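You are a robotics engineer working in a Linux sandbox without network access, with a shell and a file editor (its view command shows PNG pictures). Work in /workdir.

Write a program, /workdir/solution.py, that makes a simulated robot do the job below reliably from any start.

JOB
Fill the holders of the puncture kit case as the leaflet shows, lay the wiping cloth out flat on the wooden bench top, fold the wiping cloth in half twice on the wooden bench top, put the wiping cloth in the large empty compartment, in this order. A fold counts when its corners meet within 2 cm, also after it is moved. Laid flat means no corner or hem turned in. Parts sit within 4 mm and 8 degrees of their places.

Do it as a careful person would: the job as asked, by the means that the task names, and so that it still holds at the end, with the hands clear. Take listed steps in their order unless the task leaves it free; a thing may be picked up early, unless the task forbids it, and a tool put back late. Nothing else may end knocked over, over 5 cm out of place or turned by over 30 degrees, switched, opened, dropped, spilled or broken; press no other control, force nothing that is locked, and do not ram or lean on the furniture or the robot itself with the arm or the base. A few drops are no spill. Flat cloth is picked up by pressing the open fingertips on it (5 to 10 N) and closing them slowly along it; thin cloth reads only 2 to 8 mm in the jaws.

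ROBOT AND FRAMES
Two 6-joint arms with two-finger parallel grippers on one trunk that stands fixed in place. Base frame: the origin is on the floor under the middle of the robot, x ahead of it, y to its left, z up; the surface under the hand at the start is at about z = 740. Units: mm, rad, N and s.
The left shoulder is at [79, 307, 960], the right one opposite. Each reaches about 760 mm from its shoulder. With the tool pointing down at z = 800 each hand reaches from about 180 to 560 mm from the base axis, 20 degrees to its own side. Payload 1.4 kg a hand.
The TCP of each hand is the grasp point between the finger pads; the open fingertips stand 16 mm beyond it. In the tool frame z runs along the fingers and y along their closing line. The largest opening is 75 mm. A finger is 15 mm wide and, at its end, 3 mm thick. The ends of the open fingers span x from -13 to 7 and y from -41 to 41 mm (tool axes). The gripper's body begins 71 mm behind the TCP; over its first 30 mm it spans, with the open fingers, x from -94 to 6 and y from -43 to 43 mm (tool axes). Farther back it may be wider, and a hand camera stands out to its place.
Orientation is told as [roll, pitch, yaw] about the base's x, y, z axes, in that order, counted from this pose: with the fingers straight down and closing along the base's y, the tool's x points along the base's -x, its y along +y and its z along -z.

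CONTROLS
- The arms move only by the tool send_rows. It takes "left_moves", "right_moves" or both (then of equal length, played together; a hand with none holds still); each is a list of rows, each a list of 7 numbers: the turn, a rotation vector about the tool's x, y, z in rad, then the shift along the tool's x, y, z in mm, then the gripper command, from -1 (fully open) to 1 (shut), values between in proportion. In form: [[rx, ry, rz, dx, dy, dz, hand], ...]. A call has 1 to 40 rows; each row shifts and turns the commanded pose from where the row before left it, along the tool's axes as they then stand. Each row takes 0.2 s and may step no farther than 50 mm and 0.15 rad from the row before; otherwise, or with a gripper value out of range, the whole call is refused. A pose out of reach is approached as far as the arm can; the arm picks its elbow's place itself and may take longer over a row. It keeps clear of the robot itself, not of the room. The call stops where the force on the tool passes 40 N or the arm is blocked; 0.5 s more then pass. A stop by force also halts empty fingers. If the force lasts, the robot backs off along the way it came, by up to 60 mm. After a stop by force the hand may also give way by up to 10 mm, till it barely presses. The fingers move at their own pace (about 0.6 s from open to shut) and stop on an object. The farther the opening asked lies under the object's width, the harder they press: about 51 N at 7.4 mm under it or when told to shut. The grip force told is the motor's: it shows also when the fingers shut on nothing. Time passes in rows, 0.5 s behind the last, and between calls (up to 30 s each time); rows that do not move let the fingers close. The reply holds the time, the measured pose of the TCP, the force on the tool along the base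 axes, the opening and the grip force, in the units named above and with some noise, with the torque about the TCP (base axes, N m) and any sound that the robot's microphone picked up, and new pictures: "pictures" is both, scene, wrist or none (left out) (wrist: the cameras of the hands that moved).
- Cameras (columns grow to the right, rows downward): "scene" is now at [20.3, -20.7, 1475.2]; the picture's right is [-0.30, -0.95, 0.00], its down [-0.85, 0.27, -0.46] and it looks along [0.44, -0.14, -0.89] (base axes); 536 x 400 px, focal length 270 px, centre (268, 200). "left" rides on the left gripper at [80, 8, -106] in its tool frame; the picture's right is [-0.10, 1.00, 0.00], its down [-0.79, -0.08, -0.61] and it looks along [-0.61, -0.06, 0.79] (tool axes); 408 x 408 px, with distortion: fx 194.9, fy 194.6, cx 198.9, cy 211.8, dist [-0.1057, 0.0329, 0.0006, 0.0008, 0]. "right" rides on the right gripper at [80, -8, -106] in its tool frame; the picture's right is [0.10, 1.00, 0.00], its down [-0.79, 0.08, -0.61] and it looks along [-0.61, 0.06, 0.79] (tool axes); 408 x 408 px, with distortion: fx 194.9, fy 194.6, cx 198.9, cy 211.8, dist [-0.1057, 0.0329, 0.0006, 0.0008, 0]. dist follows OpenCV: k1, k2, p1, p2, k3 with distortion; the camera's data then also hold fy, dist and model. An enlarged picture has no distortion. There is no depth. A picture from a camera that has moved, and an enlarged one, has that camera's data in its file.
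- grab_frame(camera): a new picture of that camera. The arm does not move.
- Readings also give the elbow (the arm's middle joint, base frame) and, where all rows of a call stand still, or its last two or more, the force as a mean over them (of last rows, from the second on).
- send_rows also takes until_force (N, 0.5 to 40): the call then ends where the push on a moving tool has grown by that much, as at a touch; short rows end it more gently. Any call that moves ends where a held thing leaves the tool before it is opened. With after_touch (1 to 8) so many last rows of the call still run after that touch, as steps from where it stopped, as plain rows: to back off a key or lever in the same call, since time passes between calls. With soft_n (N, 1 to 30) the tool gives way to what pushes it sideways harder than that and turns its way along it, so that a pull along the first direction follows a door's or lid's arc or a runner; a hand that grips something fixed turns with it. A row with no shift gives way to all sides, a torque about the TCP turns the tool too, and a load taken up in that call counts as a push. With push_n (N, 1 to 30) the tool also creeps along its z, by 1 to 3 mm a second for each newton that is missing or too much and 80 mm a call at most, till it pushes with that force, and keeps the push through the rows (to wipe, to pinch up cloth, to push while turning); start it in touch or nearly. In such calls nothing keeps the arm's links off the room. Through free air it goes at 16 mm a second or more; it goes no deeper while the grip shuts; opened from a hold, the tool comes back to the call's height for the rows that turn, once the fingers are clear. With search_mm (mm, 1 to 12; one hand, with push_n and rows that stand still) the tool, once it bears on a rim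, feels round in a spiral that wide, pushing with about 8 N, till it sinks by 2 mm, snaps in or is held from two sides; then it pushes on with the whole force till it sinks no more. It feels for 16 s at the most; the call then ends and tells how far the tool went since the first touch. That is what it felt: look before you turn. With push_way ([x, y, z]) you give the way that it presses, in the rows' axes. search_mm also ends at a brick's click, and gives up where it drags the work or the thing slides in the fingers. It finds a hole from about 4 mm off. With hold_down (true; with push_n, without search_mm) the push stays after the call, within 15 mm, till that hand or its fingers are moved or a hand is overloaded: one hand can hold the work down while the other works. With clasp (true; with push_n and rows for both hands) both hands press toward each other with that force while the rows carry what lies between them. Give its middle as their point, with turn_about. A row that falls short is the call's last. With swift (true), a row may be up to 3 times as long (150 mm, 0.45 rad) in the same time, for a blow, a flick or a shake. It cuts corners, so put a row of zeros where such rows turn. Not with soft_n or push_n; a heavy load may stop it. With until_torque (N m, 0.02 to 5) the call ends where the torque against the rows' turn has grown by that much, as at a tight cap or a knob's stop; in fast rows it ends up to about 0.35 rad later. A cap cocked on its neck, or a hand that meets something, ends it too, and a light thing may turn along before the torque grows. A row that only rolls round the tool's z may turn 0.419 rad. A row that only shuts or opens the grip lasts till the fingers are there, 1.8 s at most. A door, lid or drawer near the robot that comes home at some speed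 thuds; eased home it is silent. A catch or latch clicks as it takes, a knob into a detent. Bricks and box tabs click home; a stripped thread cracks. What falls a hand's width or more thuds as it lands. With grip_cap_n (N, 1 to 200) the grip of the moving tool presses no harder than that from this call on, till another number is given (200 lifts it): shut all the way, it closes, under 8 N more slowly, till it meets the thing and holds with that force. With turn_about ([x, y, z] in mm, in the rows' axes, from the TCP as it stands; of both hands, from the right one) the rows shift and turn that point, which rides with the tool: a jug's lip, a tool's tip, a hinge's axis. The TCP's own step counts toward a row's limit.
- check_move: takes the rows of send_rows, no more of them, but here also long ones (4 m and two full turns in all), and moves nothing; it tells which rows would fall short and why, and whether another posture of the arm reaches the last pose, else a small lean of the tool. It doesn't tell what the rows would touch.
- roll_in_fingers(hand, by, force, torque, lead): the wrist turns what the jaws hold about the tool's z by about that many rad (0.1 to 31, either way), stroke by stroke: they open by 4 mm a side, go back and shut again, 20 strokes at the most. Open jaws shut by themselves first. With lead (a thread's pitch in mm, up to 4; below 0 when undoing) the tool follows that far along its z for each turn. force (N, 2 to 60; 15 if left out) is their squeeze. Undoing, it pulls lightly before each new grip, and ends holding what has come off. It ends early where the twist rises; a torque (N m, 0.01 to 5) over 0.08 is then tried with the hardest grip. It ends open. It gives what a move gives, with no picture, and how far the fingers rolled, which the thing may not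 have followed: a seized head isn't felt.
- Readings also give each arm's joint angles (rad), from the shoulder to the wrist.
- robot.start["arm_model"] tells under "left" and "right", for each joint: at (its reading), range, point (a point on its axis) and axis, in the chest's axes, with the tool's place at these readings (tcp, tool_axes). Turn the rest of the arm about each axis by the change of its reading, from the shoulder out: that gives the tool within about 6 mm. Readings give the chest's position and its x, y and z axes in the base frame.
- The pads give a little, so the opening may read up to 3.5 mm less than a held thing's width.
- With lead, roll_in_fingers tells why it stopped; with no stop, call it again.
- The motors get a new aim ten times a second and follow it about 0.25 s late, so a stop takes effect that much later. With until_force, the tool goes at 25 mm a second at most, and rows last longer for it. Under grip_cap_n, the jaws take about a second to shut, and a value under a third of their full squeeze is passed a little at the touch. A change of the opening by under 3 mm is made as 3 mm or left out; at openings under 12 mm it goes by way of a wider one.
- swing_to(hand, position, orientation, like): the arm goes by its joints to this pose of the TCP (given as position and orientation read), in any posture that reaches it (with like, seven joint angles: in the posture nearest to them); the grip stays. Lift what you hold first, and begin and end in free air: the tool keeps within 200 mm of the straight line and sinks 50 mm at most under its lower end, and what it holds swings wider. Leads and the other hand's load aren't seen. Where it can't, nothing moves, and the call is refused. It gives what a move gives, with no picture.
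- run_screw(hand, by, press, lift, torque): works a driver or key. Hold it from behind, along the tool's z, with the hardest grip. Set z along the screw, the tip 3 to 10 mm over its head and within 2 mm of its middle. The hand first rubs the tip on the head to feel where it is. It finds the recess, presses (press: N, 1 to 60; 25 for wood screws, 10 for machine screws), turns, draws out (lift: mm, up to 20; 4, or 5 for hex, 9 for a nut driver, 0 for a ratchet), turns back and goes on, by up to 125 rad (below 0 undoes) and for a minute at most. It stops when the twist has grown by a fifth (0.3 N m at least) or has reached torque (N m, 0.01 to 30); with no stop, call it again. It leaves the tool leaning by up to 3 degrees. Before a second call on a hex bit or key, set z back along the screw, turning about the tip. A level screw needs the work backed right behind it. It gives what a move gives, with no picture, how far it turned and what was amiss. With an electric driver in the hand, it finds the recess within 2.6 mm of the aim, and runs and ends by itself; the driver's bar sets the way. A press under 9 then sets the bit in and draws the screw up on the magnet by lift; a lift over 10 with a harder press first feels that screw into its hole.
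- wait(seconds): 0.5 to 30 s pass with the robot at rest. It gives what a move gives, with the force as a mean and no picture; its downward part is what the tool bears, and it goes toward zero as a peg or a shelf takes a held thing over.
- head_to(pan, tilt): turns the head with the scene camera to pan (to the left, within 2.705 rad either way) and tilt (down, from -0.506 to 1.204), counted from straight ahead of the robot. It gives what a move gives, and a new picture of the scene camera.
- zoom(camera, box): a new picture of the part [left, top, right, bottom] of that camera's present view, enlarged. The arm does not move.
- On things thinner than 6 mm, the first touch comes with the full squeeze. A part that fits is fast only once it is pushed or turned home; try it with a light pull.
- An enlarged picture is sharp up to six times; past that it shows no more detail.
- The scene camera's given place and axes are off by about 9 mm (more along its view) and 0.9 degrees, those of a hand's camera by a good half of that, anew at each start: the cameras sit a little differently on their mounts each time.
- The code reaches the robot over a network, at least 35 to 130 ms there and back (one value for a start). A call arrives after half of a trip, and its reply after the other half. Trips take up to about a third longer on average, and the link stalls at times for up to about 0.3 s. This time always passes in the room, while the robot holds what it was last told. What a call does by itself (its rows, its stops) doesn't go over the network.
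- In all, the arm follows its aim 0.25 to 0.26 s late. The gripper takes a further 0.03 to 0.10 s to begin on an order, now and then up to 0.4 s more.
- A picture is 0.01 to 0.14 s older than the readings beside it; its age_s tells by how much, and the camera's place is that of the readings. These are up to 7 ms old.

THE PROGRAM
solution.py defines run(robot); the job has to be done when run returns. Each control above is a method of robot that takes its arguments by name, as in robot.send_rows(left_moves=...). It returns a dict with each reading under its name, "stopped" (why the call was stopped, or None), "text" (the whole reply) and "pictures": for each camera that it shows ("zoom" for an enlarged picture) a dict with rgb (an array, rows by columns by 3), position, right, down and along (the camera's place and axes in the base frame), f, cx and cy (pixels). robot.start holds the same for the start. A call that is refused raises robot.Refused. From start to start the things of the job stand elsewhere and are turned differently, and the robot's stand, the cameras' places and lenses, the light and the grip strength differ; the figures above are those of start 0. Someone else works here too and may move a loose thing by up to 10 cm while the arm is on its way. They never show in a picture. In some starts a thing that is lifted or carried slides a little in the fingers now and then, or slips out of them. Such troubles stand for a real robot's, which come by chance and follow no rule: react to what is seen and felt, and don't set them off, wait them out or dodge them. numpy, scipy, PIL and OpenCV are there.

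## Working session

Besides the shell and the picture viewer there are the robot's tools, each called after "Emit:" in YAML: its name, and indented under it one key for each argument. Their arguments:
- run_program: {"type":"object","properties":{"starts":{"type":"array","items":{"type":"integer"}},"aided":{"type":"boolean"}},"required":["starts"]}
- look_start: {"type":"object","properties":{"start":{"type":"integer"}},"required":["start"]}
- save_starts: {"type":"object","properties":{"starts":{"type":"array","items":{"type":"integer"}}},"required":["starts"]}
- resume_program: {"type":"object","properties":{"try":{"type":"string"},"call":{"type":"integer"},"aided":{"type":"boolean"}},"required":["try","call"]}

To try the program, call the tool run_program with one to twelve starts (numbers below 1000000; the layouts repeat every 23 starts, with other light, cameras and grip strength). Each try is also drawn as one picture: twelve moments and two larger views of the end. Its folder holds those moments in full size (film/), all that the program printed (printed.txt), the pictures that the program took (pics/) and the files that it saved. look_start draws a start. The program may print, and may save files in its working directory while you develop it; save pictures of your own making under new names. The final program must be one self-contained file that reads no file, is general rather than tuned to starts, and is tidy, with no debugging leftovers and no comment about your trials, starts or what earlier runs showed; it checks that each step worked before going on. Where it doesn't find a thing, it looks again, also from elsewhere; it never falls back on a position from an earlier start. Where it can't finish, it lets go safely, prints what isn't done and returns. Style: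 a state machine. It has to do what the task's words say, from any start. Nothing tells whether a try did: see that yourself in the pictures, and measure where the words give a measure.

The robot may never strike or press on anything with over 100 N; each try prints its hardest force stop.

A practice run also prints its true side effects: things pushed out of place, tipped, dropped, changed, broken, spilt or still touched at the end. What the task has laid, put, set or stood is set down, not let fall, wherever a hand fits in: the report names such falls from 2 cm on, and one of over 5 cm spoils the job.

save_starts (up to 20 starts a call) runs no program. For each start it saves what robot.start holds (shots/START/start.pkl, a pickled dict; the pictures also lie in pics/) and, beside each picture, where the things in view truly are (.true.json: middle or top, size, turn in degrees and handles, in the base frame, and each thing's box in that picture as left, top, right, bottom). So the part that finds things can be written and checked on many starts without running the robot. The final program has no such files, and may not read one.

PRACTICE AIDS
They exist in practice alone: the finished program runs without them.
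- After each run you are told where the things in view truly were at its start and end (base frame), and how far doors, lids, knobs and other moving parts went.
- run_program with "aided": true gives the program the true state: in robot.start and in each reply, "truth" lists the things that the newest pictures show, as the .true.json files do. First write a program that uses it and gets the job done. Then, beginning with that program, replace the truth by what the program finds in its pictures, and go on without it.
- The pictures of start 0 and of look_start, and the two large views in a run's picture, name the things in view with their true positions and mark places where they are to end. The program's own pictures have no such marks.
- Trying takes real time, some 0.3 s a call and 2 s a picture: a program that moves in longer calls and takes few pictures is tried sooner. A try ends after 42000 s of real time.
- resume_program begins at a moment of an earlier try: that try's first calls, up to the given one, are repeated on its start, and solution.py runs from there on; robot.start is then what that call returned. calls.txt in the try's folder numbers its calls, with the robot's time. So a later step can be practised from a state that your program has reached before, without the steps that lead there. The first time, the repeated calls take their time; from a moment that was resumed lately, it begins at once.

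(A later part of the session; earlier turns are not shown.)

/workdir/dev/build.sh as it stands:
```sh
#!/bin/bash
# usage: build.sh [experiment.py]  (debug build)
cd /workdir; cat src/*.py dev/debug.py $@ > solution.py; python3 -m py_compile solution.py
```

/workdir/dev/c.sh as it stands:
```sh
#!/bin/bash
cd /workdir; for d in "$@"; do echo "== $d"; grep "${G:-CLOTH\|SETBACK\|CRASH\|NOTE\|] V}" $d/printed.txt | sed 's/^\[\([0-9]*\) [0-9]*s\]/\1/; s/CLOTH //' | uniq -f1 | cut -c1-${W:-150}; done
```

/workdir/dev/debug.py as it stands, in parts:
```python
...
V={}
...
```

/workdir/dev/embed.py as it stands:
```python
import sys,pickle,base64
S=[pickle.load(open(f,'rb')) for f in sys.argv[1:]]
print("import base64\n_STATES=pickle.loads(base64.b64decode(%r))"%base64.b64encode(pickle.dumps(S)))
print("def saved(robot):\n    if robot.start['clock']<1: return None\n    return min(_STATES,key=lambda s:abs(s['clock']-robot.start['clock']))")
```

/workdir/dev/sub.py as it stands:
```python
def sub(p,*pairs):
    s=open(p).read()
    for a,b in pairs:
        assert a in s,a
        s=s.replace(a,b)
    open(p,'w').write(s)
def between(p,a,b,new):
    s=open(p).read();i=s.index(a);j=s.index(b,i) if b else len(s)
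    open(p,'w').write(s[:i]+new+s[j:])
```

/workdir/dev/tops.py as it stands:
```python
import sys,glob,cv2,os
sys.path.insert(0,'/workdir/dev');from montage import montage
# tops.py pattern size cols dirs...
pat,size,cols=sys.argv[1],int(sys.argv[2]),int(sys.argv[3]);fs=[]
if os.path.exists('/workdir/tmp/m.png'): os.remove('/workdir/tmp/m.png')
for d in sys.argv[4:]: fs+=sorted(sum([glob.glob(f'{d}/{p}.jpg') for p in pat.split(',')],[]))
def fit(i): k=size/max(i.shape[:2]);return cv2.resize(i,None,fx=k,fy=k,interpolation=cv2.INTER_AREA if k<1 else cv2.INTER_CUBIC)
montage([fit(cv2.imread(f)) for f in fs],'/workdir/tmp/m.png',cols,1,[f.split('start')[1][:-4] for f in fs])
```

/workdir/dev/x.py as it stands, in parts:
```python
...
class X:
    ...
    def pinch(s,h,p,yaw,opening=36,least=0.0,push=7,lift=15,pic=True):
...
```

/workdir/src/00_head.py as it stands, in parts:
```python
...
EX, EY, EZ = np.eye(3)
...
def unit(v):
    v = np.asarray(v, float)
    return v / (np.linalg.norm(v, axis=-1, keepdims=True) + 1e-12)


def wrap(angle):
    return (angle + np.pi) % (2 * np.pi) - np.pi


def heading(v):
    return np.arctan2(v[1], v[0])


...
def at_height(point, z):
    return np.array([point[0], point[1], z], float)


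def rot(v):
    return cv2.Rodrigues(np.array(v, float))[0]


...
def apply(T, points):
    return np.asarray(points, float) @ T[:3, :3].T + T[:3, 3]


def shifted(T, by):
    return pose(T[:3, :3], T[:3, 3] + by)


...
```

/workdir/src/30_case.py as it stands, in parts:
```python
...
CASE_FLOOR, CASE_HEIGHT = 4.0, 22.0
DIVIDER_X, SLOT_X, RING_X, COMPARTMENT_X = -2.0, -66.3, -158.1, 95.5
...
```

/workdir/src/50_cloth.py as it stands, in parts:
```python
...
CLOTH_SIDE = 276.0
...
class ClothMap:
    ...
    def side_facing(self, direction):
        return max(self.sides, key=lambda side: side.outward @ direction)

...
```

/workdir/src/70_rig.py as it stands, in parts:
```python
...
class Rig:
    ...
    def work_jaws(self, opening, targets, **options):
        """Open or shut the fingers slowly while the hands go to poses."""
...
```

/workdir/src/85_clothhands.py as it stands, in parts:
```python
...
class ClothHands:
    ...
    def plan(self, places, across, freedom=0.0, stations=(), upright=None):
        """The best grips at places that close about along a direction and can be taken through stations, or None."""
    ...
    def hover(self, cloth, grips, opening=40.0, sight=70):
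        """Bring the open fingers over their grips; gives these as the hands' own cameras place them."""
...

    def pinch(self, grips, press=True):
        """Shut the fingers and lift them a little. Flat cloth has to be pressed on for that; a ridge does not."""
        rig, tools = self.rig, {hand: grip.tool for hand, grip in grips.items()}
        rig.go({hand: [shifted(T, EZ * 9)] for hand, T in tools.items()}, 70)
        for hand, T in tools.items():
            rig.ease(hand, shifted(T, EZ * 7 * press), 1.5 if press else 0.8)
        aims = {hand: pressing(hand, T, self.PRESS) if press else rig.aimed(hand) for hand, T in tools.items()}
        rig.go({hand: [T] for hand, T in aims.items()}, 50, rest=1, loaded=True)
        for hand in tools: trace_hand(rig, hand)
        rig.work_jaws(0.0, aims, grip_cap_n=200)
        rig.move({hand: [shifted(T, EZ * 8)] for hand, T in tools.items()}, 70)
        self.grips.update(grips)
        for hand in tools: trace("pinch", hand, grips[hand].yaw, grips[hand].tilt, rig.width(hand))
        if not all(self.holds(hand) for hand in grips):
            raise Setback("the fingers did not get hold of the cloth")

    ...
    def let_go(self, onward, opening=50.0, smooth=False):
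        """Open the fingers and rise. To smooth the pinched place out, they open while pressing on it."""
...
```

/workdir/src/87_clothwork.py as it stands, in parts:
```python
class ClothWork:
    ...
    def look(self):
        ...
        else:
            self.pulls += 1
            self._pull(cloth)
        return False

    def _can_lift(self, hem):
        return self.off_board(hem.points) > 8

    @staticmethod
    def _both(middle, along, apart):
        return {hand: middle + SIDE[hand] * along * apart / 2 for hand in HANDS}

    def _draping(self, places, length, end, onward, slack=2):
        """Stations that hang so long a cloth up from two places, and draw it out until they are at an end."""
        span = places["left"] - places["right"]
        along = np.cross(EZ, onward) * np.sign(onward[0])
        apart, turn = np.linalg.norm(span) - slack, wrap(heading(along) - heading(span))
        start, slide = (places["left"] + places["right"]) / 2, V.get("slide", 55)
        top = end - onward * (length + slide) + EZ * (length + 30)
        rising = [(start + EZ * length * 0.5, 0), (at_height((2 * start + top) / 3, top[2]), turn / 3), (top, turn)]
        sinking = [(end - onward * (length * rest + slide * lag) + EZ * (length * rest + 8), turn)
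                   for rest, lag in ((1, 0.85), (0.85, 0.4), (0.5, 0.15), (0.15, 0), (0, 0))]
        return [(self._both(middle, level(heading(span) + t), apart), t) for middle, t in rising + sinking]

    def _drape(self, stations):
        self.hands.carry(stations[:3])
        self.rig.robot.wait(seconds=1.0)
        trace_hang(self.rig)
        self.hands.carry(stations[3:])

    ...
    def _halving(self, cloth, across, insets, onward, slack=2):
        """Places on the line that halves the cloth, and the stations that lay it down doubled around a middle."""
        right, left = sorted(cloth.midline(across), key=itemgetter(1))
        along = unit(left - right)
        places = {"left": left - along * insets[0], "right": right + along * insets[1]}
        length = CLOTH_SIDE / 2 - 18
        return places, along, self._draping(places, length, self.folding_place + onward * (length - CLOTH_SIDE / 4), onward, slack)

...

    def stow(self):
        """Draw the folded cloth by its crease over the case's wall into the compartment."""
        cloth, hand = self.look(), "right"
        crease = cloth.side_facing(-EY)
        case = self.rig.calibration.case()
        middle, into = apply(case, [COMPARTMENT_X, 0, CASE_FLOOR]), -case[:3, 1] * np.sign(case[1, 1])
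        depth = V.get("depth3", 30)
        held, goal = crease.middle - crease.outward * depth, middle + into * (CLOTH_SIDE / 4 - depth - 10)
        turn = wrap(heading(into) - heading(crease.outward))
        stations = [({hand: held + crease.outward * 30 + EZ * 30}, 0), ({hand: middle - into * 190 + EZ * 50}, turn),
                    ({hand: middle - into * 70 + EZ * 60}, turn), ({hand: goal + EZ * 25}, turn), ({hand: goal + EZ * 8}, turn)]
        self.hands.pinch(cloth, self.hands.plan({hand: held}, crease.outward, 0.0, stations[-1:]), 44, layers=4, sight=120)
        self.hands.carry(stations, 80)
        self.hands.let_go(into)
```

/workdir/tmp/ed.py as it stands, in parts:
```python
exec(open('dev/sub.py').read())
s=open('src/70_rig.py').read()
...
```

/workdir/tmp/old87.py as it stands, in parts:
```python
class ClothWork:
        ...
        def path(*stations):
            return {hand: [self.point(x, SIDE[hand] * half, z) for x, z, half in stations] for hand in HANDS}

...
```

View /workdir/tmp/m.png

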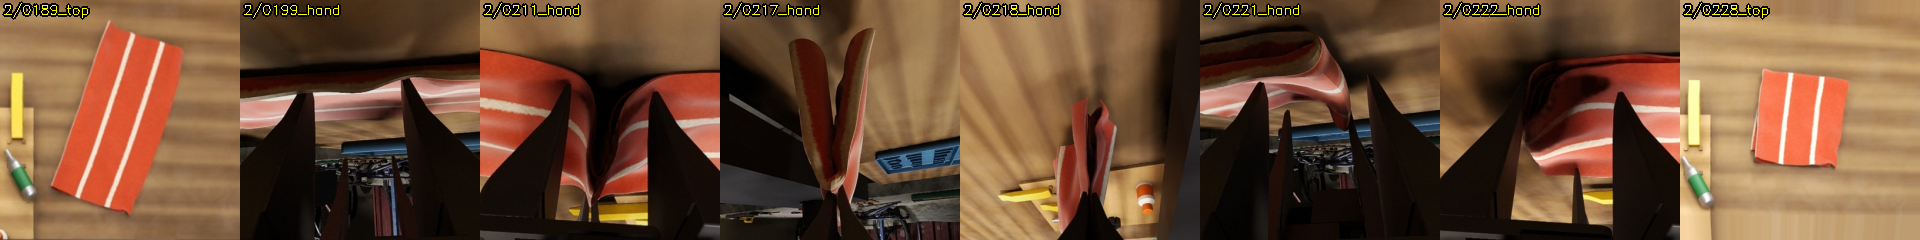

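```bash
cd /workdir
sed -n 1,40p src/30_case.py; cat src/80_job.py; ls runs/051*/*s3.pkl
```

```text
# ----------------------------------------------------------------------------- the case
# Its frame lies on the bench under its middle, with x toward the large compartment.

CASE_HALF = np.array([195.0, 100.0])
CASE_FLOOR, CASE_HEIGHT = 4.0, 22.0
DIVIDER_X, SLOT_X, RING_X, COMPARTMENT_X = -2.0, -66.3, -158.1, 95.5
# y, half width, half length, wall height
SLOTS = [(69, 10.1, 53.0, 6.5), (23, 10.1, 53.0, 6.5), (-23, 11.4, 44.0, 9.7), (-69, 11.4, 44.0, 9.7)]
RINGS = [(61, 23.25), (-9, 16.5), (-68, 13.5)]  # y, inner radius
WALL, RING_HEIGHT, FINGER_GAP = 3.8, 6.6, 16.0


def case_shell():
    rings = []
    for inset, z in ((3, 3), (1.3, 5), (0, 10), (0, 20), (0.8, 21.6)):
        corner = circle(12 - inset, z) @ rot(EZ * 0.001).T
        rings.append(corner + np.sign(corner) * [*(CASE_HALF - 12), 0])
    return np.concatenate(rings)


def case_walls():
    """Points on the upright faces inside the case: x, y, normal x, normal y, height."""
    rows = []

    def face(start, end, normal, height, count):
        rows.extend([*p, *normal, height] for p in np.linspace(start, end, count))

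    for y, width, length, height in SLOTS:
        for end in (-1, 1):
            gap, inner, outer = (SLOT_X + end * d for d in (FINGER_GAP + 3, length, length + WALL))
            face((inner, y - 8), (inner, y + 8), (-end, 0), height, 6)
            face((outer, y - 11), (outer, y + 11), (end, 0), height, 8)
            for side in (-1, 1):
                near, far = y + side * width, y + side * (width + WALL)
                face((gap, near), (inner - 3 * end, near), (0, -side), height, 9)
                face((gap, far), (inner, far), (0, side), height, 10)
    for y, radius in RINGS:
        for out in circle(1, 0, 40)[:, :2]:
            rows.append([*((RING_X, y) + out * radius), *-out, RING_HEIGHT])

# ----------------------------------------------------------------------------- the job

HEAD_POSES = ((0.0, 1.1), (-0.4, 1.0), (0.4, 1.0))


class Bench:
    """Finds the case with the scene camera and calibrates the arms on it."""

    def __init__(self, rig):
        self.rig, self.calibration = rig, rig.calibration

    def find_case(self):
        """Search the bench for the case and measure its pose anew."""
        for pan, tilt in HEAD_POSES:
            rough = spot_case(self.rig.turn_head(pan, tilt))
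            if rough is None:
                continue
            view = self.rig.zoom_on(apply(rough, CASE_SHELL), 25)
            fits = [fit_case(view, stepped(rough, [0, 0, flip, 0, 0, 0]), (20, 12, 8, 6)) for flip in (0, np.pi)]
            T, info, share = fit_case_widely(view, max(fits, key=lambda fit: fit[2])[0], 0.01)
            trace("find_case", [f[2] for f in fits], share)
            if share > 0.45:
                self.calibration.move_case(T)
                if self.calibration.see_case("scene", view, T, info):
                    return
        raise Setback("the case was not found")

    def check_case(self):
        """Make sure that the case is where it was, or find it."""
        if self.sight_case("scene", self.rig.zoom_on(apply(self.calibration.case(), CASE_SHELL), 25), 0.005) is None:
            self.find_case()

    def view_holders(self):
        return self.rig.zoom_on(apply(self.calibration.case(), [-95, 0, 0]), 120)

    def sight_case(self, camera, view, turn=0.02, least=0.5):
        """Fit the case in a view and learn from it; gives its pose there, or None."""
        T, info, share = fit_case_widely(view, self.calibration.case(), turn)
        ok = share > least and self.calibration.see_case(camera, view, T, info)
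        trace("sight", camera, share, self.calibration.surprise, step_between(self.calibration.case(), T) * [57, 57, 57, 1, 1, 1])
        return T if ok else None

    def calibrate(self, hand):
        """Look at the case from poses spread over the hand's work space."""
        rig, views, learnt = self.rig, [], 0
        rig.jaws[hand] = 75.0
        for target in self._viewpoints(hand):
            rig.travel(hand, target, 850.0, 240.0, rest=1)
            views.append(rig.look(hand))
            learnt += self.sight_case(hand, views[-1], 0.08) is not None
        tips = find_fingertips(views, self.calibration.mounts[hand], rig.width(hand))
        trace("mount before", self.calibration.state[Calibration.ARM[hand]][12:18])
        if learnt < 4 or tips is None or not self.calibration.see_fingertips(hand, views[0], tips, rig.width(hand)):
            raise Setback(f"the {hand} arm could not be calibrated")
        trace("mount after", self.calibration.state[Calibration.ARM[hand]], self.calibration.surprise)

    def _viewpoints(self, hand, x=SLOT_X):
        holders = apply(self.calibration.case(), [x, 0, 0])
        toward = bearing(hand, holders)
        wishes = [(0.0, 0.0, 930, 30), (0.9, 0.0, 880, 60), (1.5, 0.3, 860, 20), (0.3, 0.45, 870, 150),
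                  (0.0, -0.2, 850, -40), (-0.7, 0.1, 870, 110), (-1.4, 0.25, 870, 40)]
        for roll, tilt, z, back in wishes:
            for retreat in np.arange(0, 1.01, 0.05):
                yaw = toward + roll * (1 - 0.8 * retreat)
                point = holders - rot(EZ * yaw) @ EX * back - rot(EZ * toward) @ EX * 300 * retreat
                T = tool_pose([max(point[0], 270), point[1], z], yaw, tilt + 0.5 * retreat, toward)
                if reach_margin(hand, T) > 0.05:
                    yield T
                    break

    def slide_case(self, goal):
        """Push the case over the bench by a side wall, until its middle is at a place."""
        rig, hand = self.rig, "right"
        for _ in range(4):
            case = self.calibration.case()
            way = at_height(goal, BENCH_Z) - case[:3, 3]
            if np.linalg.norm(way) < 20:
                return
            grip = self._wall_grip(hand, case, way)
            rig.jaws[hand] = 18.0
            rig.travel(hand, shifted(grip, EZ * 45), 850.0, rest=1)
            seen = self.sight_case(hand, rig.look(hand))
            if seen is None:
                self.refind_case(hand)
                continue
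            grip = seen @ inverse(case) @ grip
            rig.go({hand: [grip]}, 70)
            rig.set_jaws(hand, 0.0, grip_cap_n=200)
            start = rig.at(hand)
            rig.move({hand: [shifted(grip, way + unit(way) * 8)]}, 80, loaded=True)
            trace("slid", rig.width(hand), rig.force(hand))
            moved = rig.at(hand)[:3, 3] - start[:3, 3]
            rig.work_jaws(18.0, {hand: rig.at(hand)})
            self.calibration.move_case(shifted(case, moved))
            self.refind_case(hand)
        raise Setback("the case did not slide into place")

    def _wall_grip(self, hand, case, way):
        yaw = heading(case[:3, 0] * np.sign(case[0, 0]))
        for tilt in np.arange(0.0, 0.72, 0.06):
            for side in (-1, 1):
                grip = tool_pose(apply(case, [-22, 98 * side, 23]), yaw, tilt)
                if min(self.rig.margin(hand, shifted(grip, d), 15) for d in (EZ * 45, way)) > 0.12:
                    return grip
        raise Setback("the case is out of reach")

    def refind_case(self, hand):
        """Measure the case's pose from above with a hand, or else search for it."""
        self.rig.travel(hand, next(self._viewpoints(hand, 0)), 850.0, rest=1)
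        if self.sight_case(hand, self.rig.look(hand), 0.06) is None:
            self.rig.park(*HANDS)
            self.find_case()
runs/051_start2/0225_s3.pkl
```

```bash
cd /workdir && cat > tmp/s.py <<'E'
exec(open('dev/sub.py').read())
s=open('src/87_clothwork.py').read()
a=s.index("    @staticmethod\n    def _both");b=s.index("    def _drape(")
s=s[:a]+'''    @staticmethod
    def _draping(places, facing, length, end, onward, slack=2, slide=55, clear=30):
        """Stations that hang so long a cloth up from some places, turn it to face onward, and draw it out to an end."""
        start, turn = np.mean(list(places.values()), 0), wrap(heading(onward) - heading(facing))
        top = end - onward * (length + slide) + EZ * (length + clear)
        rising = [(start + EZ * length * 0.5, 0), (at_height((2 * start + top) / 3, top[2]), turn / 3), (top, turn)]
        sinking = [(end - onward * (length * rest + slide * lag) + EZ * (length * rest + 8), turn)
                   for rest, lag in ((1, 0.85), (0.85, 0.4), (0.5, 0.15), (0.15, 0), (0, 0))]
        offsets = {hand: place - start - unit(place - start) * slack / 2 for hand, place in places.items()}
        return [({hand: middle + rot(EZ * turned) @ offset for hand, offset in offsets.items()}, turned)
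                for middle, turned in rising + sinking]

'''+s[b:]
a=s.index("    def stow")
s=s[:a]+'''    def stow(self):
        """Take the folded cloth by its crease and lay it in the compartment."""
        cloth, hand = self.look(), "right"
        crease = cloth.side_facing(self.SECOND_WAY)
        case = self.rig.calibration.case()
        middle, into = apply(case, [COMPARTMENT_X, 0, CASE_FLOOR]), -case[:3, 1] * np.sign(case[1, 1])
        held = crease.points[len(crease.points) // 2] - crease.outward * V.get("depth3", 20) + EZ * V.get("z4", 6)
        goal = middle + into * V.get("end3", 55)
        if V.get("drag"):
            turn = wrap(heading(into) - heading(crease.outward))
            stations = [({hand: held + crease.outward * 30 + EZ * 15}, turn * 0.2), ({hand: middle - into * 330 + EZ * 25}, turn * 0.8), ({hand: middle - into * 190 + EZ * 40}, turn),
                    ({hand: middle - into * 70 + EZ * 55}, turn), ({hand: goal + EZ * 22}, turn), ({hand: goal + EZ * 10}, turn)]
        else:
            stations = self._draping({hand: held}, crease.outward, 115, goal + EZ * 2, into, slide=V.get("slide3", 5), clear=45)
        self.hands.pinch(self.hands.hover(cloth, self.hands.plan({hand: held}, crease.outward, 0.0, stations[-1:]), V.get("open3", 44), 150), V.get("press3", False))
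        self._drape(stations)
        self.hands.let_go(into, V.get("open4", 36))
'''
open('src/87_clothwork.py','w').write(s)
sub('src/87_clothwork.py',("self._draping(places, length, self.folding_place + onward * (length - CLOTH_SIDE / 4), onward, slack)",
"self._draping(places, np.cross(along, EZ), length, self.folding_place + onward * (length - CLOTH_SIDE / 4), onward, slack)"))
E
python3 tmp/s.py; python3 dev/embed.py runs/051_start2/*_s3.pkl > tmp/st.py; cat > tmp/v.py <<'E'
def VARIANT(r):
    return dict(stage=3,pics=1)
E
dev/build.sh dev/x.py tmp/st.py tmp/v.py dev/e6.py
```

```text
(no output)
```

Emit:
resume_program:
  try: "051_start2"
  call: 225
  aided: true

```text
start 2: the program ran to its end; ended at 389 s after 28 calls; force stops 0; side effects: none; picture: runs/052_start2/film.png
truly, at the start (base frame, mm): puncture kit case middle [339.0, -52.0, 751.0], turned -91.0 degrees; tyre lever middle [395.0, 105.0, 755.0], turned -90.0 degrees; tyre lever middle [330.0, 153.0, 755.0], turned -90.0 degrees; gas cartridge middle [330.0, 197.0, 760.0], turned -90.0 degrees; gas cartridge middle [284.0, 100.0, 760.0], turned -61.0 degrees; patch tin middle [349.0, 258.0, 760.0], turned -45.0 degrees; spoke key middle [248.0, 238.0, 757.0], turned 10.0 degrees; glue bottle middle [182.0, 129.0, 775.0], turned -170.0 degrees; wiping cloth middle [555.0, 296.0, 757.0], its own corners [[578.0, 324.0, 744.0], [626.0, 273.0, 741.0], [494.0, 244.0, 741.0], [462.0, 387.0, 739.0]], 27% lying open; wooden bench top top [540.0, -250.0, 740.0], turned -90.0 degrees; large empty compartment top [435.0, -54.0, 744.0], turned -91.0 degrees; puncture parts board middle [270.0, 175.0, 746.0], turned -90.0 degrees
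truly, at the end (base frame, mm): puncture kit case middle [396.0, -471.0, 751.0], turned -92.0 degrees; tyre lever middle [395.0, 105.0, 755.0], turned -90.0 degrees; tyre lever middle [330.0, 153.0, 755.0], turned -90.0 degrees; gas cartridge middle [330.0, 197.0, 760.0], turned -90.0 degrees; gas cartridge middle [284.0, 100.0, 760.0], turned -61.0 degrees; patch tin middle [349.0, 258.0, 760.0], turned -45.0 degrees; spoke key middle [248.0, 238.0, 757.0], turned 10.0 degrees; glue bottle middle [182.0, 129.0, 775.0], turned -170.0 degrees; wiping cloth middle [496.0, -474.0, 753.0], its own corners [[434.0, -409.0, 757.0], [454.0, -396.0, 756.0], [451.0, -401.0, 749.0], [451.0, -411.0, 745.0]], 25% lying open; wooden bench top top [540.0, -250.0, 740.0], turned -90.0 degrees; large empty compartment top [492.0, -475.0, 744.0], turned -92.0 degrees; puncture parts board middle [270.0, 175.0, 746.0], turned -90.0 degrees; teal club shirt middle [648.0, -752.0, 775.0], its own corners (two of the hem, then the upper outer ends) [[708.0, -727.0, 741.0], [658.0, -774.0, 741.0], [543.0, -741.0, 741.0], [624.0, -712.0, 741.0]], the middle of its top edge [633.0, -730.0, 817.0], 17% lying open
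```

```bash
cd /workdir && sed -i 's/pics=1/pics=1,drag=1/' tmp/v.py; dev/build.sh dev/x.py tmp/st.py tmp/v.py dev/e6.py
```

```text
(no output)
```

Emit:
resume_program:
  try: "051_start2"
  call: 225
  aided: true

```text
start 2: the program ran to its end; ended at 390 s after 30 calls; force stops 0; side effects: none; picture: runs/053_start2/film.png
truly, at the start (base frame, mm): puncture kit case middle [339.0, -52.0, 751.0], turned -91.0 degrees; tyre lever middle [395.0, 105.0, 755.0], turned -90.0 degrees; tyre lever middle [330.0, 153.0, 755.0], turned -90.0 degrees; gas cartridge middle [330.0, 197.0, 760.0], turned -90.0 degrees; gas cartridge middle [284.0, 100.0, 760.0], turned -61.0 degrees; patch tin middle [349.0, 258.0, 760.0], turned -45.0 degrees; spoke key middle [248.0, 238.0, 757.0], turned 10.0 degrees; glue bottle middle [182.0, 129.0, 775.0], turned -170.0 degrees; wiping cloth middle [555.0, 296.0, 757.0], its own corners [[578.0, 324.0, 744.0], [626.0, 273.0, 741.0], [494.0, 244.0, 741.0], [462.0, 387.0, 739.0]], 27% lying open; wooden bench top top [540.0, -250.0, 740.0], turned -90.0 degrees; large empty compartment top [435.0, -54.0, 744.0], turned -91.0 degrees; puncture parts board middle [270.0, 175.0, 746.0], turned -90.0 degrees
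truly, at the end (base frame, mm): puncture kit case middle [396.0, -471.0, 751.0], turned -92.0 degrees; tyre lever middle [395.0, 105.0, 755.0], turned -90.0 degrees; tyre lever middle [330.0, 153.0, 755.0], turned -90.0 degrees; gas cartridge middle [330.0, 197.0, 760.0], turned -90.0 degrees; gas cartridge middle [284.0, 100.0, 760.0], turned -61.0 degrees; patch tin middle [349.0, 258.0, 760.0], turned -45.0 degrees; spoke key middle [248.0, 238.0, 757.0], turned 10.0 degrees; glue bottle middle [182.0, 129.0, 775.0], turned -170.0 degrees; wiping cloth middle [492.0, -478.0, 750.0], its own corners [[418.0, -425.0, 754.0], [432.0, -410.0, 757.0], [434.0, -409.0, 749.0], [425.0, -419.0, 753.0]], 26% lying open; wooden bench top top [540.0, -250.0, 740.0], turned -90.0 degrees; large empty compartment top [492.0, -475.0, 744.0], turned -92.0 degrees; puncture parts board middle [270.0, 175.0, 746.0], turned -90.0 degrees; teal club shirt middle [648.0, -752.0, 775.0], its own corners (two of the hem, then the upper outer ends) [[708.0, -727.0, 741.0], [658.0, -774.0, 741.0], [543.0, -741.0, 741.0], [624.0, -712.0, 741.0]], the middle of its top edge [633.0, -730.0, 817.0], 17% lying open
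```

```bash
cd /workdir && G='TEST\|CLOTH\|HELD\|pinch\|] hem\|CRASH\|NOTE' dev/c.sh runs/05[23]*; python3 dev/tops.py '*top,*hand' 240 5 runs/05[23]*
```

```text
== runs/052_start2
233 19 u 16.5 0.26 top 26 314 -116 8|318 -107 9|320 -106 3|327 -116 6
233 gap 13 [[5, 5, 2], [-4, 2, 2], [-5, 0, -4], [4, -8, 0]]
242 pinch right 1.43 0.0 2.6
246 HELD [('right', 2.5, [-41, 34, -113])]
253 14 u 17.9 0.25 top 38 435 -407 17|455 -394 16|452 -399 9|452 -409 5
253 gap 24 [[13, -6, 5], [-6, 9, 4], [-3, 4, -3], [-4, -6, -7]]
== runs/053_start2
233 19 u 16.5 0.26 top 26 314 -116 8|318 -107 9|320 -106 3|327 -116 6
233 gap 13 [[5, 5, 2], [-4, 2, 2], [-5, 0, -4], [4, -8, 0]]
243 pinch right 1.43 0.0 7.2
247 HELD [('right', 2.8, [-75, 89, -40])]
255 15 u 17.7 0.26 top 37 419 -423 14|433 -408 17|435 -407 9|426 -417 13
255 gap 23 [[10, -9, 1], [-5, 5, 4], [-7, 6, -4], [2, -3, 0]]
```

View /workdir/tmp/m.png

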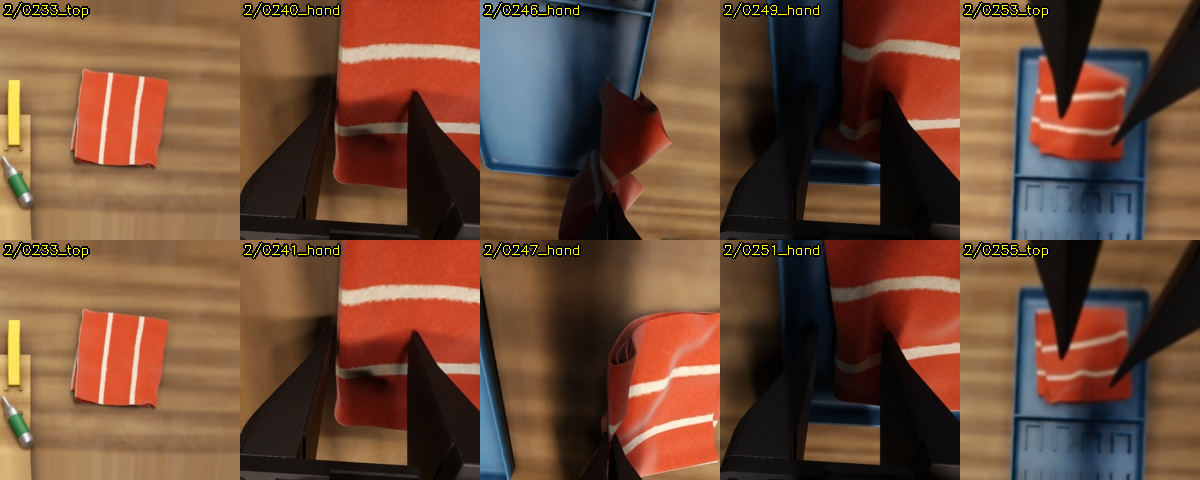

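```bash
cd /workdir && cat > tmp/s.py <<'E'
exec(open('dev/sub.py').read())
sub('src/87_clothwork.py',
("""        held = crease.points[len(crease.points) // 2] - crease.outward * V.get("depth3", 20) + EZ * V.get("z4", 6)
        goal = middle + into * V.get("end3", 55)
""","""        held = crease.points[-V.get("fromC", 69)] - crease.outward * V.get("depth3", 20) + EZ * V.get("z4", 6)
        middle = middle + np.cross(EZ, into) * (69 - V.get("fromC", 69))
        goal = middle + into * V.get("end3", 55)
"""),
("""self._draping({hand: held}, crease.outward, 115, goal + EZ * 2, into, slide""","""self._draping({hand: held}, rot(EZ * V.get("diag", 0)) @ crease.outward, V.get("len3", 115), goal + EZ * 2, rot(EZ * V.get("diag", 0)) @ into, slide"""),
("""V.get("press3", False))""","""V.get("press3", False), -crease.outward * V.get("sweep", 0))"""))
sub('src/85_clothhands.py',("def pinch(self, grips, press=True):","def pinch(self, grips, press=True, sweep=0.0):"),
("rig.work_jaws(0.0, aims, grip_cap_n=200)","rig.work_jaws(0.0, {hand: shifted(T, sweep) for hand, T in aims.items()}, grip_cap_n=200)"),
("[shifted(T, EZ * 8)]","[shifted(T, sweep + EZ * 8)]"))
E
python3 tmp/s.py; cat > tmp/v.py <<'E'
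def VARIANT(r):
    import os
    n=int(open('/workdir/tmp/n').read()) if os.path.exists('/workdir/tmp/n') else -1
    try: open('/workdir/tmp/n','w').write(str(n+1))
    except Exception as e: print('[0 0s] TEST',e,os.getcwd())
    return dict(stage=3,pics=1,**[dict(drag=1,fromC=18,depth3=22),dict(fromC=18,depth3=22,diag=0.785,len3=165),dict(drag=1,depth3=26,open3=58,sweep=24,z4=3,end3=40)][n])
E
echo 0 > tmp/n; chmod 666 tmp/n; dev/build.sh dev/x.py tmp/st.py tmp/v.py dev/e6.py
```

```text
(no output)
```

Emit:
resume_program:
  try: "051_start2"
  call: 225
  aided: true

```text
start 2: the program ran to its end; ended at 404 s after 37 calls; force stops 0; side effects: none; picture: runs/054_start2/film.png
truly, at the start (base frame, mm): puncture kit case middle [339.0, -52.0, 751.0], turned -91.0 degrees; tyre lever middle [395.0, 105.0, 755.0], turned -90.0 degrees; tyre lever middle [330.0, 153.0, 755.0], turned -90.0 degrees; gas cartridge middle [330.0, 197.0, 760.0], turned -90.0 degrees; gas cartridge middle [284.0, 100.0, 760.0], turned -61.0 degrees; patch tin middle [349.0, 258.0, 760.0], turned -45.0 degrees; spoke key middle [248.0, 238.0, 757.0], turned 10.0 degrees; glue bottle middle [182.0, 129.0, 775.0], turned -170.0 degrees; wiping cloth middle [555.0, 296.0, 757.0], its own corners [[578.0, 324.0, 744.0], [626.0, 273.0, 741.0], [494.0, 244.0, 741.0], [462.0, 387.0, 739.0]], 27% lying open; wooden bench top top [540.0, -250.0, 740.0], turned -90.0 degrees; large empty compartment top [435.0, -54.0, 744.0], turned -91.0 degrees; puncture parts board middle [270.0, 175.0, 746.0], turned -90.0 degrees
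truly, at the end (base frame, mm): puncture kit case middle [396.0, -471.0, 751.0], turned -92.0 degrees; tyre lever middle [395.0, 105.0, 755.0], turned -90.0 degrees; tyre lever middle [330.0, 153.0, 755.0], turned -90.0 degrees; gas cartridge middle [330.0, 197.0, 760.0], turned -90.0 degrees; gas cartridge middle [284.0, 100.0, 760.0], turned -61.0 degrees; patch tin middle [349.0, 258.0, 760.0], turned -45.0 degrees; spoke key middle [248.0, 238.0, 757.0], turned 10.0 degrees; glue bottle middle [182.0, 129.0, 775.0], turned -170.0 degrees; wiping cloth middle [519.0, -461.0, 751.0], its own corners [[485.0, -375.0, 764.0], [491.0, -379.0, 760.0], [494.0, -379.0, 753.0], [485.0, -379.0, 754.0]], 25% lying open; wooden bench top top [540.0, -250.0, 740.0], turned -90.0 degrees; large empty compartment top [492.0, -475.0, 744.0], turned -92.0 degrees; puncture parts board middle [270.0, 175.0, 746.0], turned -90.0 degrees; teal club shirt middle [648.0, -752.0, 775.0], its own corners (two of the hem, then the upper outer ends) [[708.0, -727.0, 741.0], [658.0, -774.0, 741.0], [543.0, -741.0, 741.0], [624.0, -712.0, 741.0]], the middle of its top edge [633.0, -730.0, 817.0], 17% lying open
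```

```bash
cd /workdir && G='TEST\|] V\|CLOTH\|HELD\|pinch\|] hem\|CRASH\|NOTE' dev/c.sh runs/054*; cat tmp/n
```

```text
== runs/054_start2
229 V {'stage': 3, 'pics': 1, 'drag': 1, 'fromC': 18, 'depth3': 22}
233 19 u 16.5 0.26 top 26 314 -116 8|318 -107 9|320 -106 3|327 -116 6
233 gap 13 [[5, 5, 2], [-4, 2, 2], [-5, 0, -4], [4, -8, 0]]
251 pinch right 1.43 0.0 2.4
255 HELD [('right', 2.3, [-87, 124, -37])]
262 14 u 18.0 0.25 top 48 487 -373 24|493 -377 20|496 -377 13|487 -377 14
262 gap 15 [[5, 1, 6], [-2, 0, 2], [-5, 1, -5], [3, -2, -4]]
1
```

Emit:
resume_program:
  try: "051_start2"
  call: 225
  aided: true

```text
start 2: the program ran to its end; ended at 400 s after 31 calls; force stops 0; side effects: none; picture: runs/055_start2/film.png
truly, at the start (base frame, mm): puncture kit case middle [339.0, -52.0, 751.0], turned -91.0 degrees; tyre lever middle [395.0, 105.0, 755.0], turned -90.0 degrees; tyre lever middle [330.0, 153.0, 755.0], turned -90.0 degrees; gas cartridge middle [330.0, 197.0, 760.0], turned -90.0 degrees; gas cartridge middle [284.0, 100.0, 760.0], turned -61.0 degrees; patch tin middle [349.0, 258.0, 760.0], turned -45.0 degrees; spoke key middle [248.0, 238.0, 757.0], turned 10.0 degrees; glue bottle middle [182.0, 129.0, 775.0], turned -170.0 degrees; wiping cloth middle [555.0, 296.0, 757.0], its own corners [[578.0, 324.0, 744.0], [626.0, 273.0, 741.0], [494.0, 244.0, 741.0], [462.0, 387.0, 739.0]], 27% lying open; wooden bench top top [540.0, -250.0, 740.0], turned -90.0 degrees; large empty compartment top [435.0, -54.0, 744.0], turned -91.0 degrees; puncture parts board middle [270.0, 175.0, 746.0], turned -90.0 degrees
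truly, at the end (base frame, mm): puncture kit case middle [396.0, -471.0, 751.0], turned -92.0 degrees; tyre lever middle [395.0, 105.0, 755.0], turned -90.0 degrees; tyre lever middle [330.0, 153.0, 755.0], turned -90.0 degrees; gas cartridge middle [330.0, 197.0, 760.0], turned -90.0 degrees; gas cartridge middle [284.0, 100.0, 760.0], turned -61.0 degrees; patch tin middle [349.0, 258.0, 760.0], turned -45.0 degrees; spoke key middle [248.0, 238.0, 757.0], turned 10.0 degrees; glue bottle middle [182.0, 129.0, 775.0], turned -170.0 degrees; wiping cloth middle [489.0, -487.0, 751.0], its own corners [[433.0, -415.0, 755.0], [437.0, -414.0, 754.0], [429.0, -419.0, 746.0], [417.0, -434.0, 755.0]], 26% lying open; wooden bench top top [540.0, -250.0, 740.0], turned -90.0 degrees; large empty compartment top [492.0, -475.0, 744.0], turned -92.0 degrees; puncture parts board middle [270.0, 175.0, 746.0], turned -90.0 degrees; teal club shirt middle [648.0, -752.0, 775.0], its own corners (two of the hem, then the upper outer ends) [[708.0, -727.0, 741.0], [658.0, -774.0, 741.0], [543.0, -741.0, 741.0], [624.0, -712.0, 741.0]], the middle of its top edge [633.0, -730.0, 817.0], 17% lying open
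```

Emit:
resume_program:
  try: "051_start2"
  call: 225
  aided: true

```text
start 2: the program ran to its end; ended at 391 s after 31 calls; force stops 0; side effects: none; picture: runs/056_start2/film.png
truly, at the start (base frame, mm): puncture kit case middle [339.0, -52.0, 751.0], turned -91.0 degrees; tyre lever middle [395.0, 105.0, 755.0], turned -90.0 degrees; tyre lever middle [330.0, 153.0, 755.0], turned -90.0 degrees; gas cartridge middle [330.0, 197.0, 760.0], turned -90.0 degrees; gas cartridge middle [284.0, 100.0, 760.0], turned -61.0 degrees; patch tin middle [349.0, 258.0, 760.0], turned -45.0 degrees; spoke key middle [248.0, 238.0, 757.0], turned 10.0 degrees; glue bottle middle [182.0, 129.0, 775.0], turned -170.0 degrees; wiping cloth middle [555.0, 296.0, 757.0], its own corners [[578.0, 324.0, 744.0], [626.0, 273.0, 741.0], [494.0, 244.0, 741.0], [462.0, 387.0, 739.0]], 27% lying open; wooden bench top top [540.0, -250.0, 740.0], turned -90.0 degrees; large empty compartment top [435.0, -54.0, 744.0], turned -91.0 degrees; puncture parts board middle [270.0, 175.0, 746.0], turned -90.0 degrees
truly, at the end (base frame, mm): puncture kit case middle [396.0, -471.0, 751.0], turned -92.0 degrees; tyre lever middle [395.0, 105.0, 755.0], turned -90.0 degrees; tyre lever middle [330.0, 153.0, 755.0], turned -90.0 degrees; gas cartridge middle [330.0, 197.0, 760.0], turned -90.0 degrees; gas cartridge middle [284.0, 100.0, 760.0], turned -61.0 degrees; patch tin middle [349.0, 258.0, 760.0], turned -45.0 degrees; spoke key middle [248.0, 238.0, 757.0], turned 10.0 degrees; glue bottle middle [182.0, 129.0, 775.0], turned -170.0 degrees; wiping cloth middle [494.0, -466.0, 750.0], its own corners [[428.0, -416.0, 752.0], [444.0, -393.0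, 759.0], [444.0, -391.0, 751.0], [437.0, -390.0, 753.0]], 27% lying open; wooden bench top top [540.0, -250.0, 740.0], turned -90.0 degrees; large empty compartment top [492.0, -475.0, 744.0], turned -92.0 degrees; puncture parts board middle [270.0, 175.0, 746.0], turned -90.0 degrees; teal club shirt middle [648.0, -752.0, 775.0], its own corners (two of the hem, then the upper outer ends) [[708.0, -727.0, 741.0], [658.0, -774.0, 741.0], [543.0, -741.0, 741.0], [624.0, -712.0, 741.0]], the middle of its top edge [633.0, -730.0, 817.0], 17% lying open
```

```bash
cd /workdir && G='TEST\|] V\|CLOTH\|HELD\|pinch\|] hem\|CRASH\|NOTE' dev/c.sh runs/05[56]* | grep -v ^233; python3 dev/tops.py '*top,*hand' 220 5 runs/05[456]*
```

```text
== runs/055_start2
229 V {'stage': 3, 'pics': 1, 'fromC': 18, 'depth3': 22, 'diag': 0.785, 'len3': 165}
245 pinch right 1.43 0.0 6.9
249 HELD [('right', 2.3, [-38, 21, -157])]
256 15 u 17.6 0.26 top 29 434 -413 15|438 -412 14|430 -417 6|418 -432 15
256 gap 28 [[-4, 6, 2], [-8, 7, 2], [0, 1, -6], [11, -14, 2]]
== runs/056_start2
229 V {'stage': 3, 'pics': 1, 'drag': 1, 'depth3': 26, 'open3': 58, 'sweep': 24, 'z4': 3, 'end3': 40}
245 pinch right 1.43 0.0 3.3
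249 HELD [('right', 3.3, [-70, 82, -38])]
256 15 u 17.6 0.27 top 38 429 -414 12|445 -391 19|445 -389 11|438 -388 13
256 gap 30 [[9, -19, -2], [-5, 5, 5], [-5, 7, -3], [2, 7, -1]]
```

View /workdir/tmp/m.png

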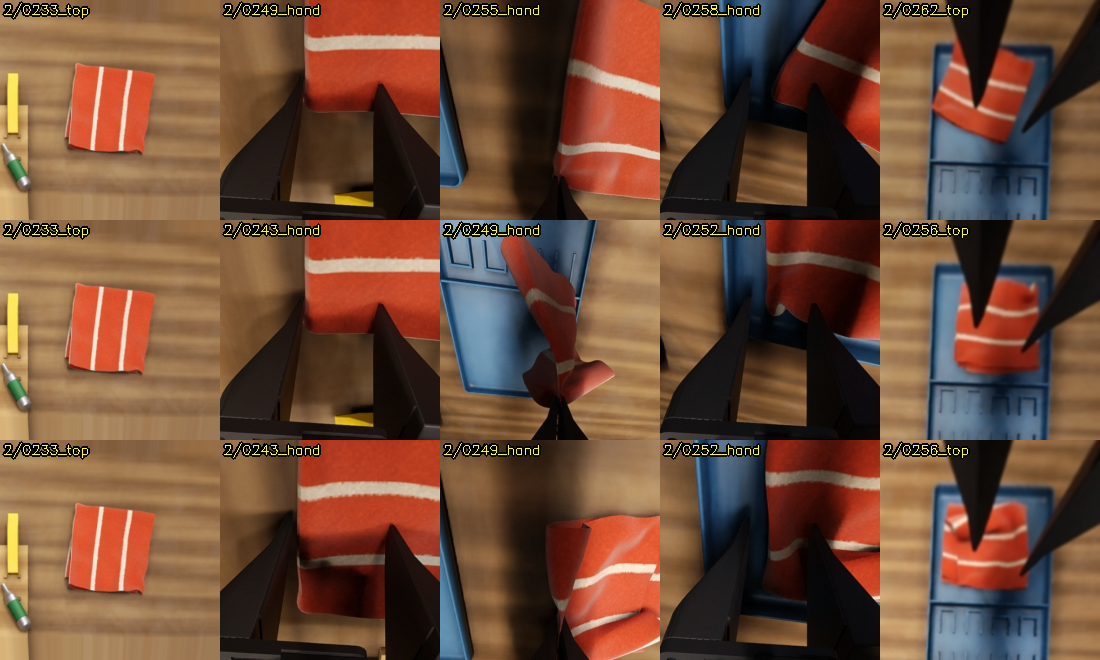

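```bash
cd /workdir
sed -n '/def _can_lift/,/# Folding/p' tmp/old87.py; sed -n '/def grip_for\|def plan\|def pinch/,/def carry/p' tmp/old85.py | head -70
```

```text
    def _can_lift(self, hem):
        return self.off_board(hem.points) > 8 and all(
            np.isfinite(self.hands.posture(hand, [hem.end_for(hand) - hem.outward * 32], hem.outward, 0.3)[0])
            for hand in HANDS)

    def _pull(self, cloth):
        """Drag the cloth by one corner, so that a hem trails straight behind it."""
        way = level(-0.75 * np.pi)
        tip = cloth.outline[max(cloth.corners, key=lambda k: cloth.outline[k] @ way + 25 * min(cloth.turns[k], 1.4))]
        outward = unit(tip - cloth.points[np.linalg.norm(cloth.points - tip, axis=1) < 45].mean(0))
        goal = self.point(385, -125, 0)
        hand = min(HANDS, key=lambda h: self.hands.posture(h, [tip - outward * 32], outward, 1.2)[0]
                   + max(np.linalg.norm((goal - ARM_BASE[h])[:2]) - 600, 0) / 40)
        held = self.hands.pinch(hand, cloth, tip, outward, 1.2)
        self.trail(hand, held)

    def trail(self, hand, start):
        """Lay the cloth down behind the one corner that a hand holds."""
        base = at_height(ARM_BASE[hand], BENCH_Z)
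        goal = self.point(385, -125, 0)
        goal[1] = max(goal[1], base[1] - 520)
        path = [start + (goal - start) * 0.3 + EZ * 45, goal + [25, 90, 35], goal + EZ * 25]
        if np.linalg.norm(goal - start) < 200:
            path[:1] = [goal + [40, 100, 200], goal + [60, 270, 280], goal + [50, 200, 120]]
        self.hands.carry({hand: path})
        self.hands.let_go(hand, goal + EZ * 5, -EY)

    def _lay(self, cloth, hem):
        """Hang the cloth up by two corners and draw it out over the bench."""
        for hand in HANDS:
            self.hands.pinch(hand, cloth, hem.end_for(hand), hem.outward, 0.3)
        sense = np.sign(hem.outward[0])
        for hand in HANDS:
            self.hands.yaw[hand] -= wrap(heading(hem.outward * sense))
        first = 410 - sense * 160

        def path(*stations):
            return {hand: [self.point(x, SIDE[hand] * half, z) for x, z, half in stations] for hand in HANDS}

        self.hands.carry(path((380, 110, 115), (380, 270, 122), (first, 275, 124)), 120)
        self.rig.robot.wait(seconds=1.0)
        trace_hang(self.rig)
        taut = ((10, 258), (65, 235), (155, 180), (215, 130), (280, 60), (308, 28))
        self.hands.carry(path(*((first + sense * x, z, 124) for x, z in taut)))
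        for hand in HANDS:
            self.hands.let_go(hand, self.point(first + sense * 312, SIDE[hand] * 124, V.get("z0", 5)), EX * sense)

    # Folding
    def pinch(self, hand, cloth, near, outward, freedom=0.0, depth=DEPTH, layers=1, then=()):
        """Set one finger on the cloth, and sweep the hem up against it with the other.

        Gives the place of the cloth that is held.
        """
        rig = self.rig
        cost, yaw, tilt = self.posture(hand, [cloth.hold_near(near, outward, depth), *then], outward, freedom)
        if np.isinf(cost):
            raise Setback(f"the {hand} hand cannot reach the cloth")
        across = level(yaw + np.pi / 2)
        across *= np.sign(across @ outward)
        for deeper in (0, 4, 8):
            held = cloth.hold_near(near, across, depth + deeper)
            rig.jaws[hand] = opening = depth + deeper + 10
            shut = tips_pose(at_height(held, BENCH_Z + 1), yaw, tilt)
            rig.travel(hand, shifted(shut, across * opening / 2 + EZ * 28), BENCH_Z + (30 if deeper else 75), rest=1)
            shift = cloth.shift_in(rig.look(hand), near)
            if shift is None:
                raise Setback("the cloth is not where it was seen")
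            shut = shifted(shut, shift * (freedom < 0.5))
            opened = shifted(shut, across * opening / 2)
            rig.go({hand: [shifted(opened, EZ * 3), pressing(hand, opened, self.PRESS)]}, 70, loaded=True)
            rig.work_jaws(hand, 0.0, pressing(hand, shut, self.PRESS))
            trace("pinch", hand, yaw, tilt, rig.width(hand), rig.at(hand)[:3, 3] - shut[:3, 3], rig.force(hand))
            rig.move({hand: [shifted(shut, EZ * 12)]}, 70)
            if rig.width(hand) > 0.6 * layers:
                self.yaw[hand], self.tilt[hand] = yaw, tilt
                return held
        raise Setback(f"the {hand} hand did not get hold of the cloth")

    def carry(self, points, speed=100.0):
```

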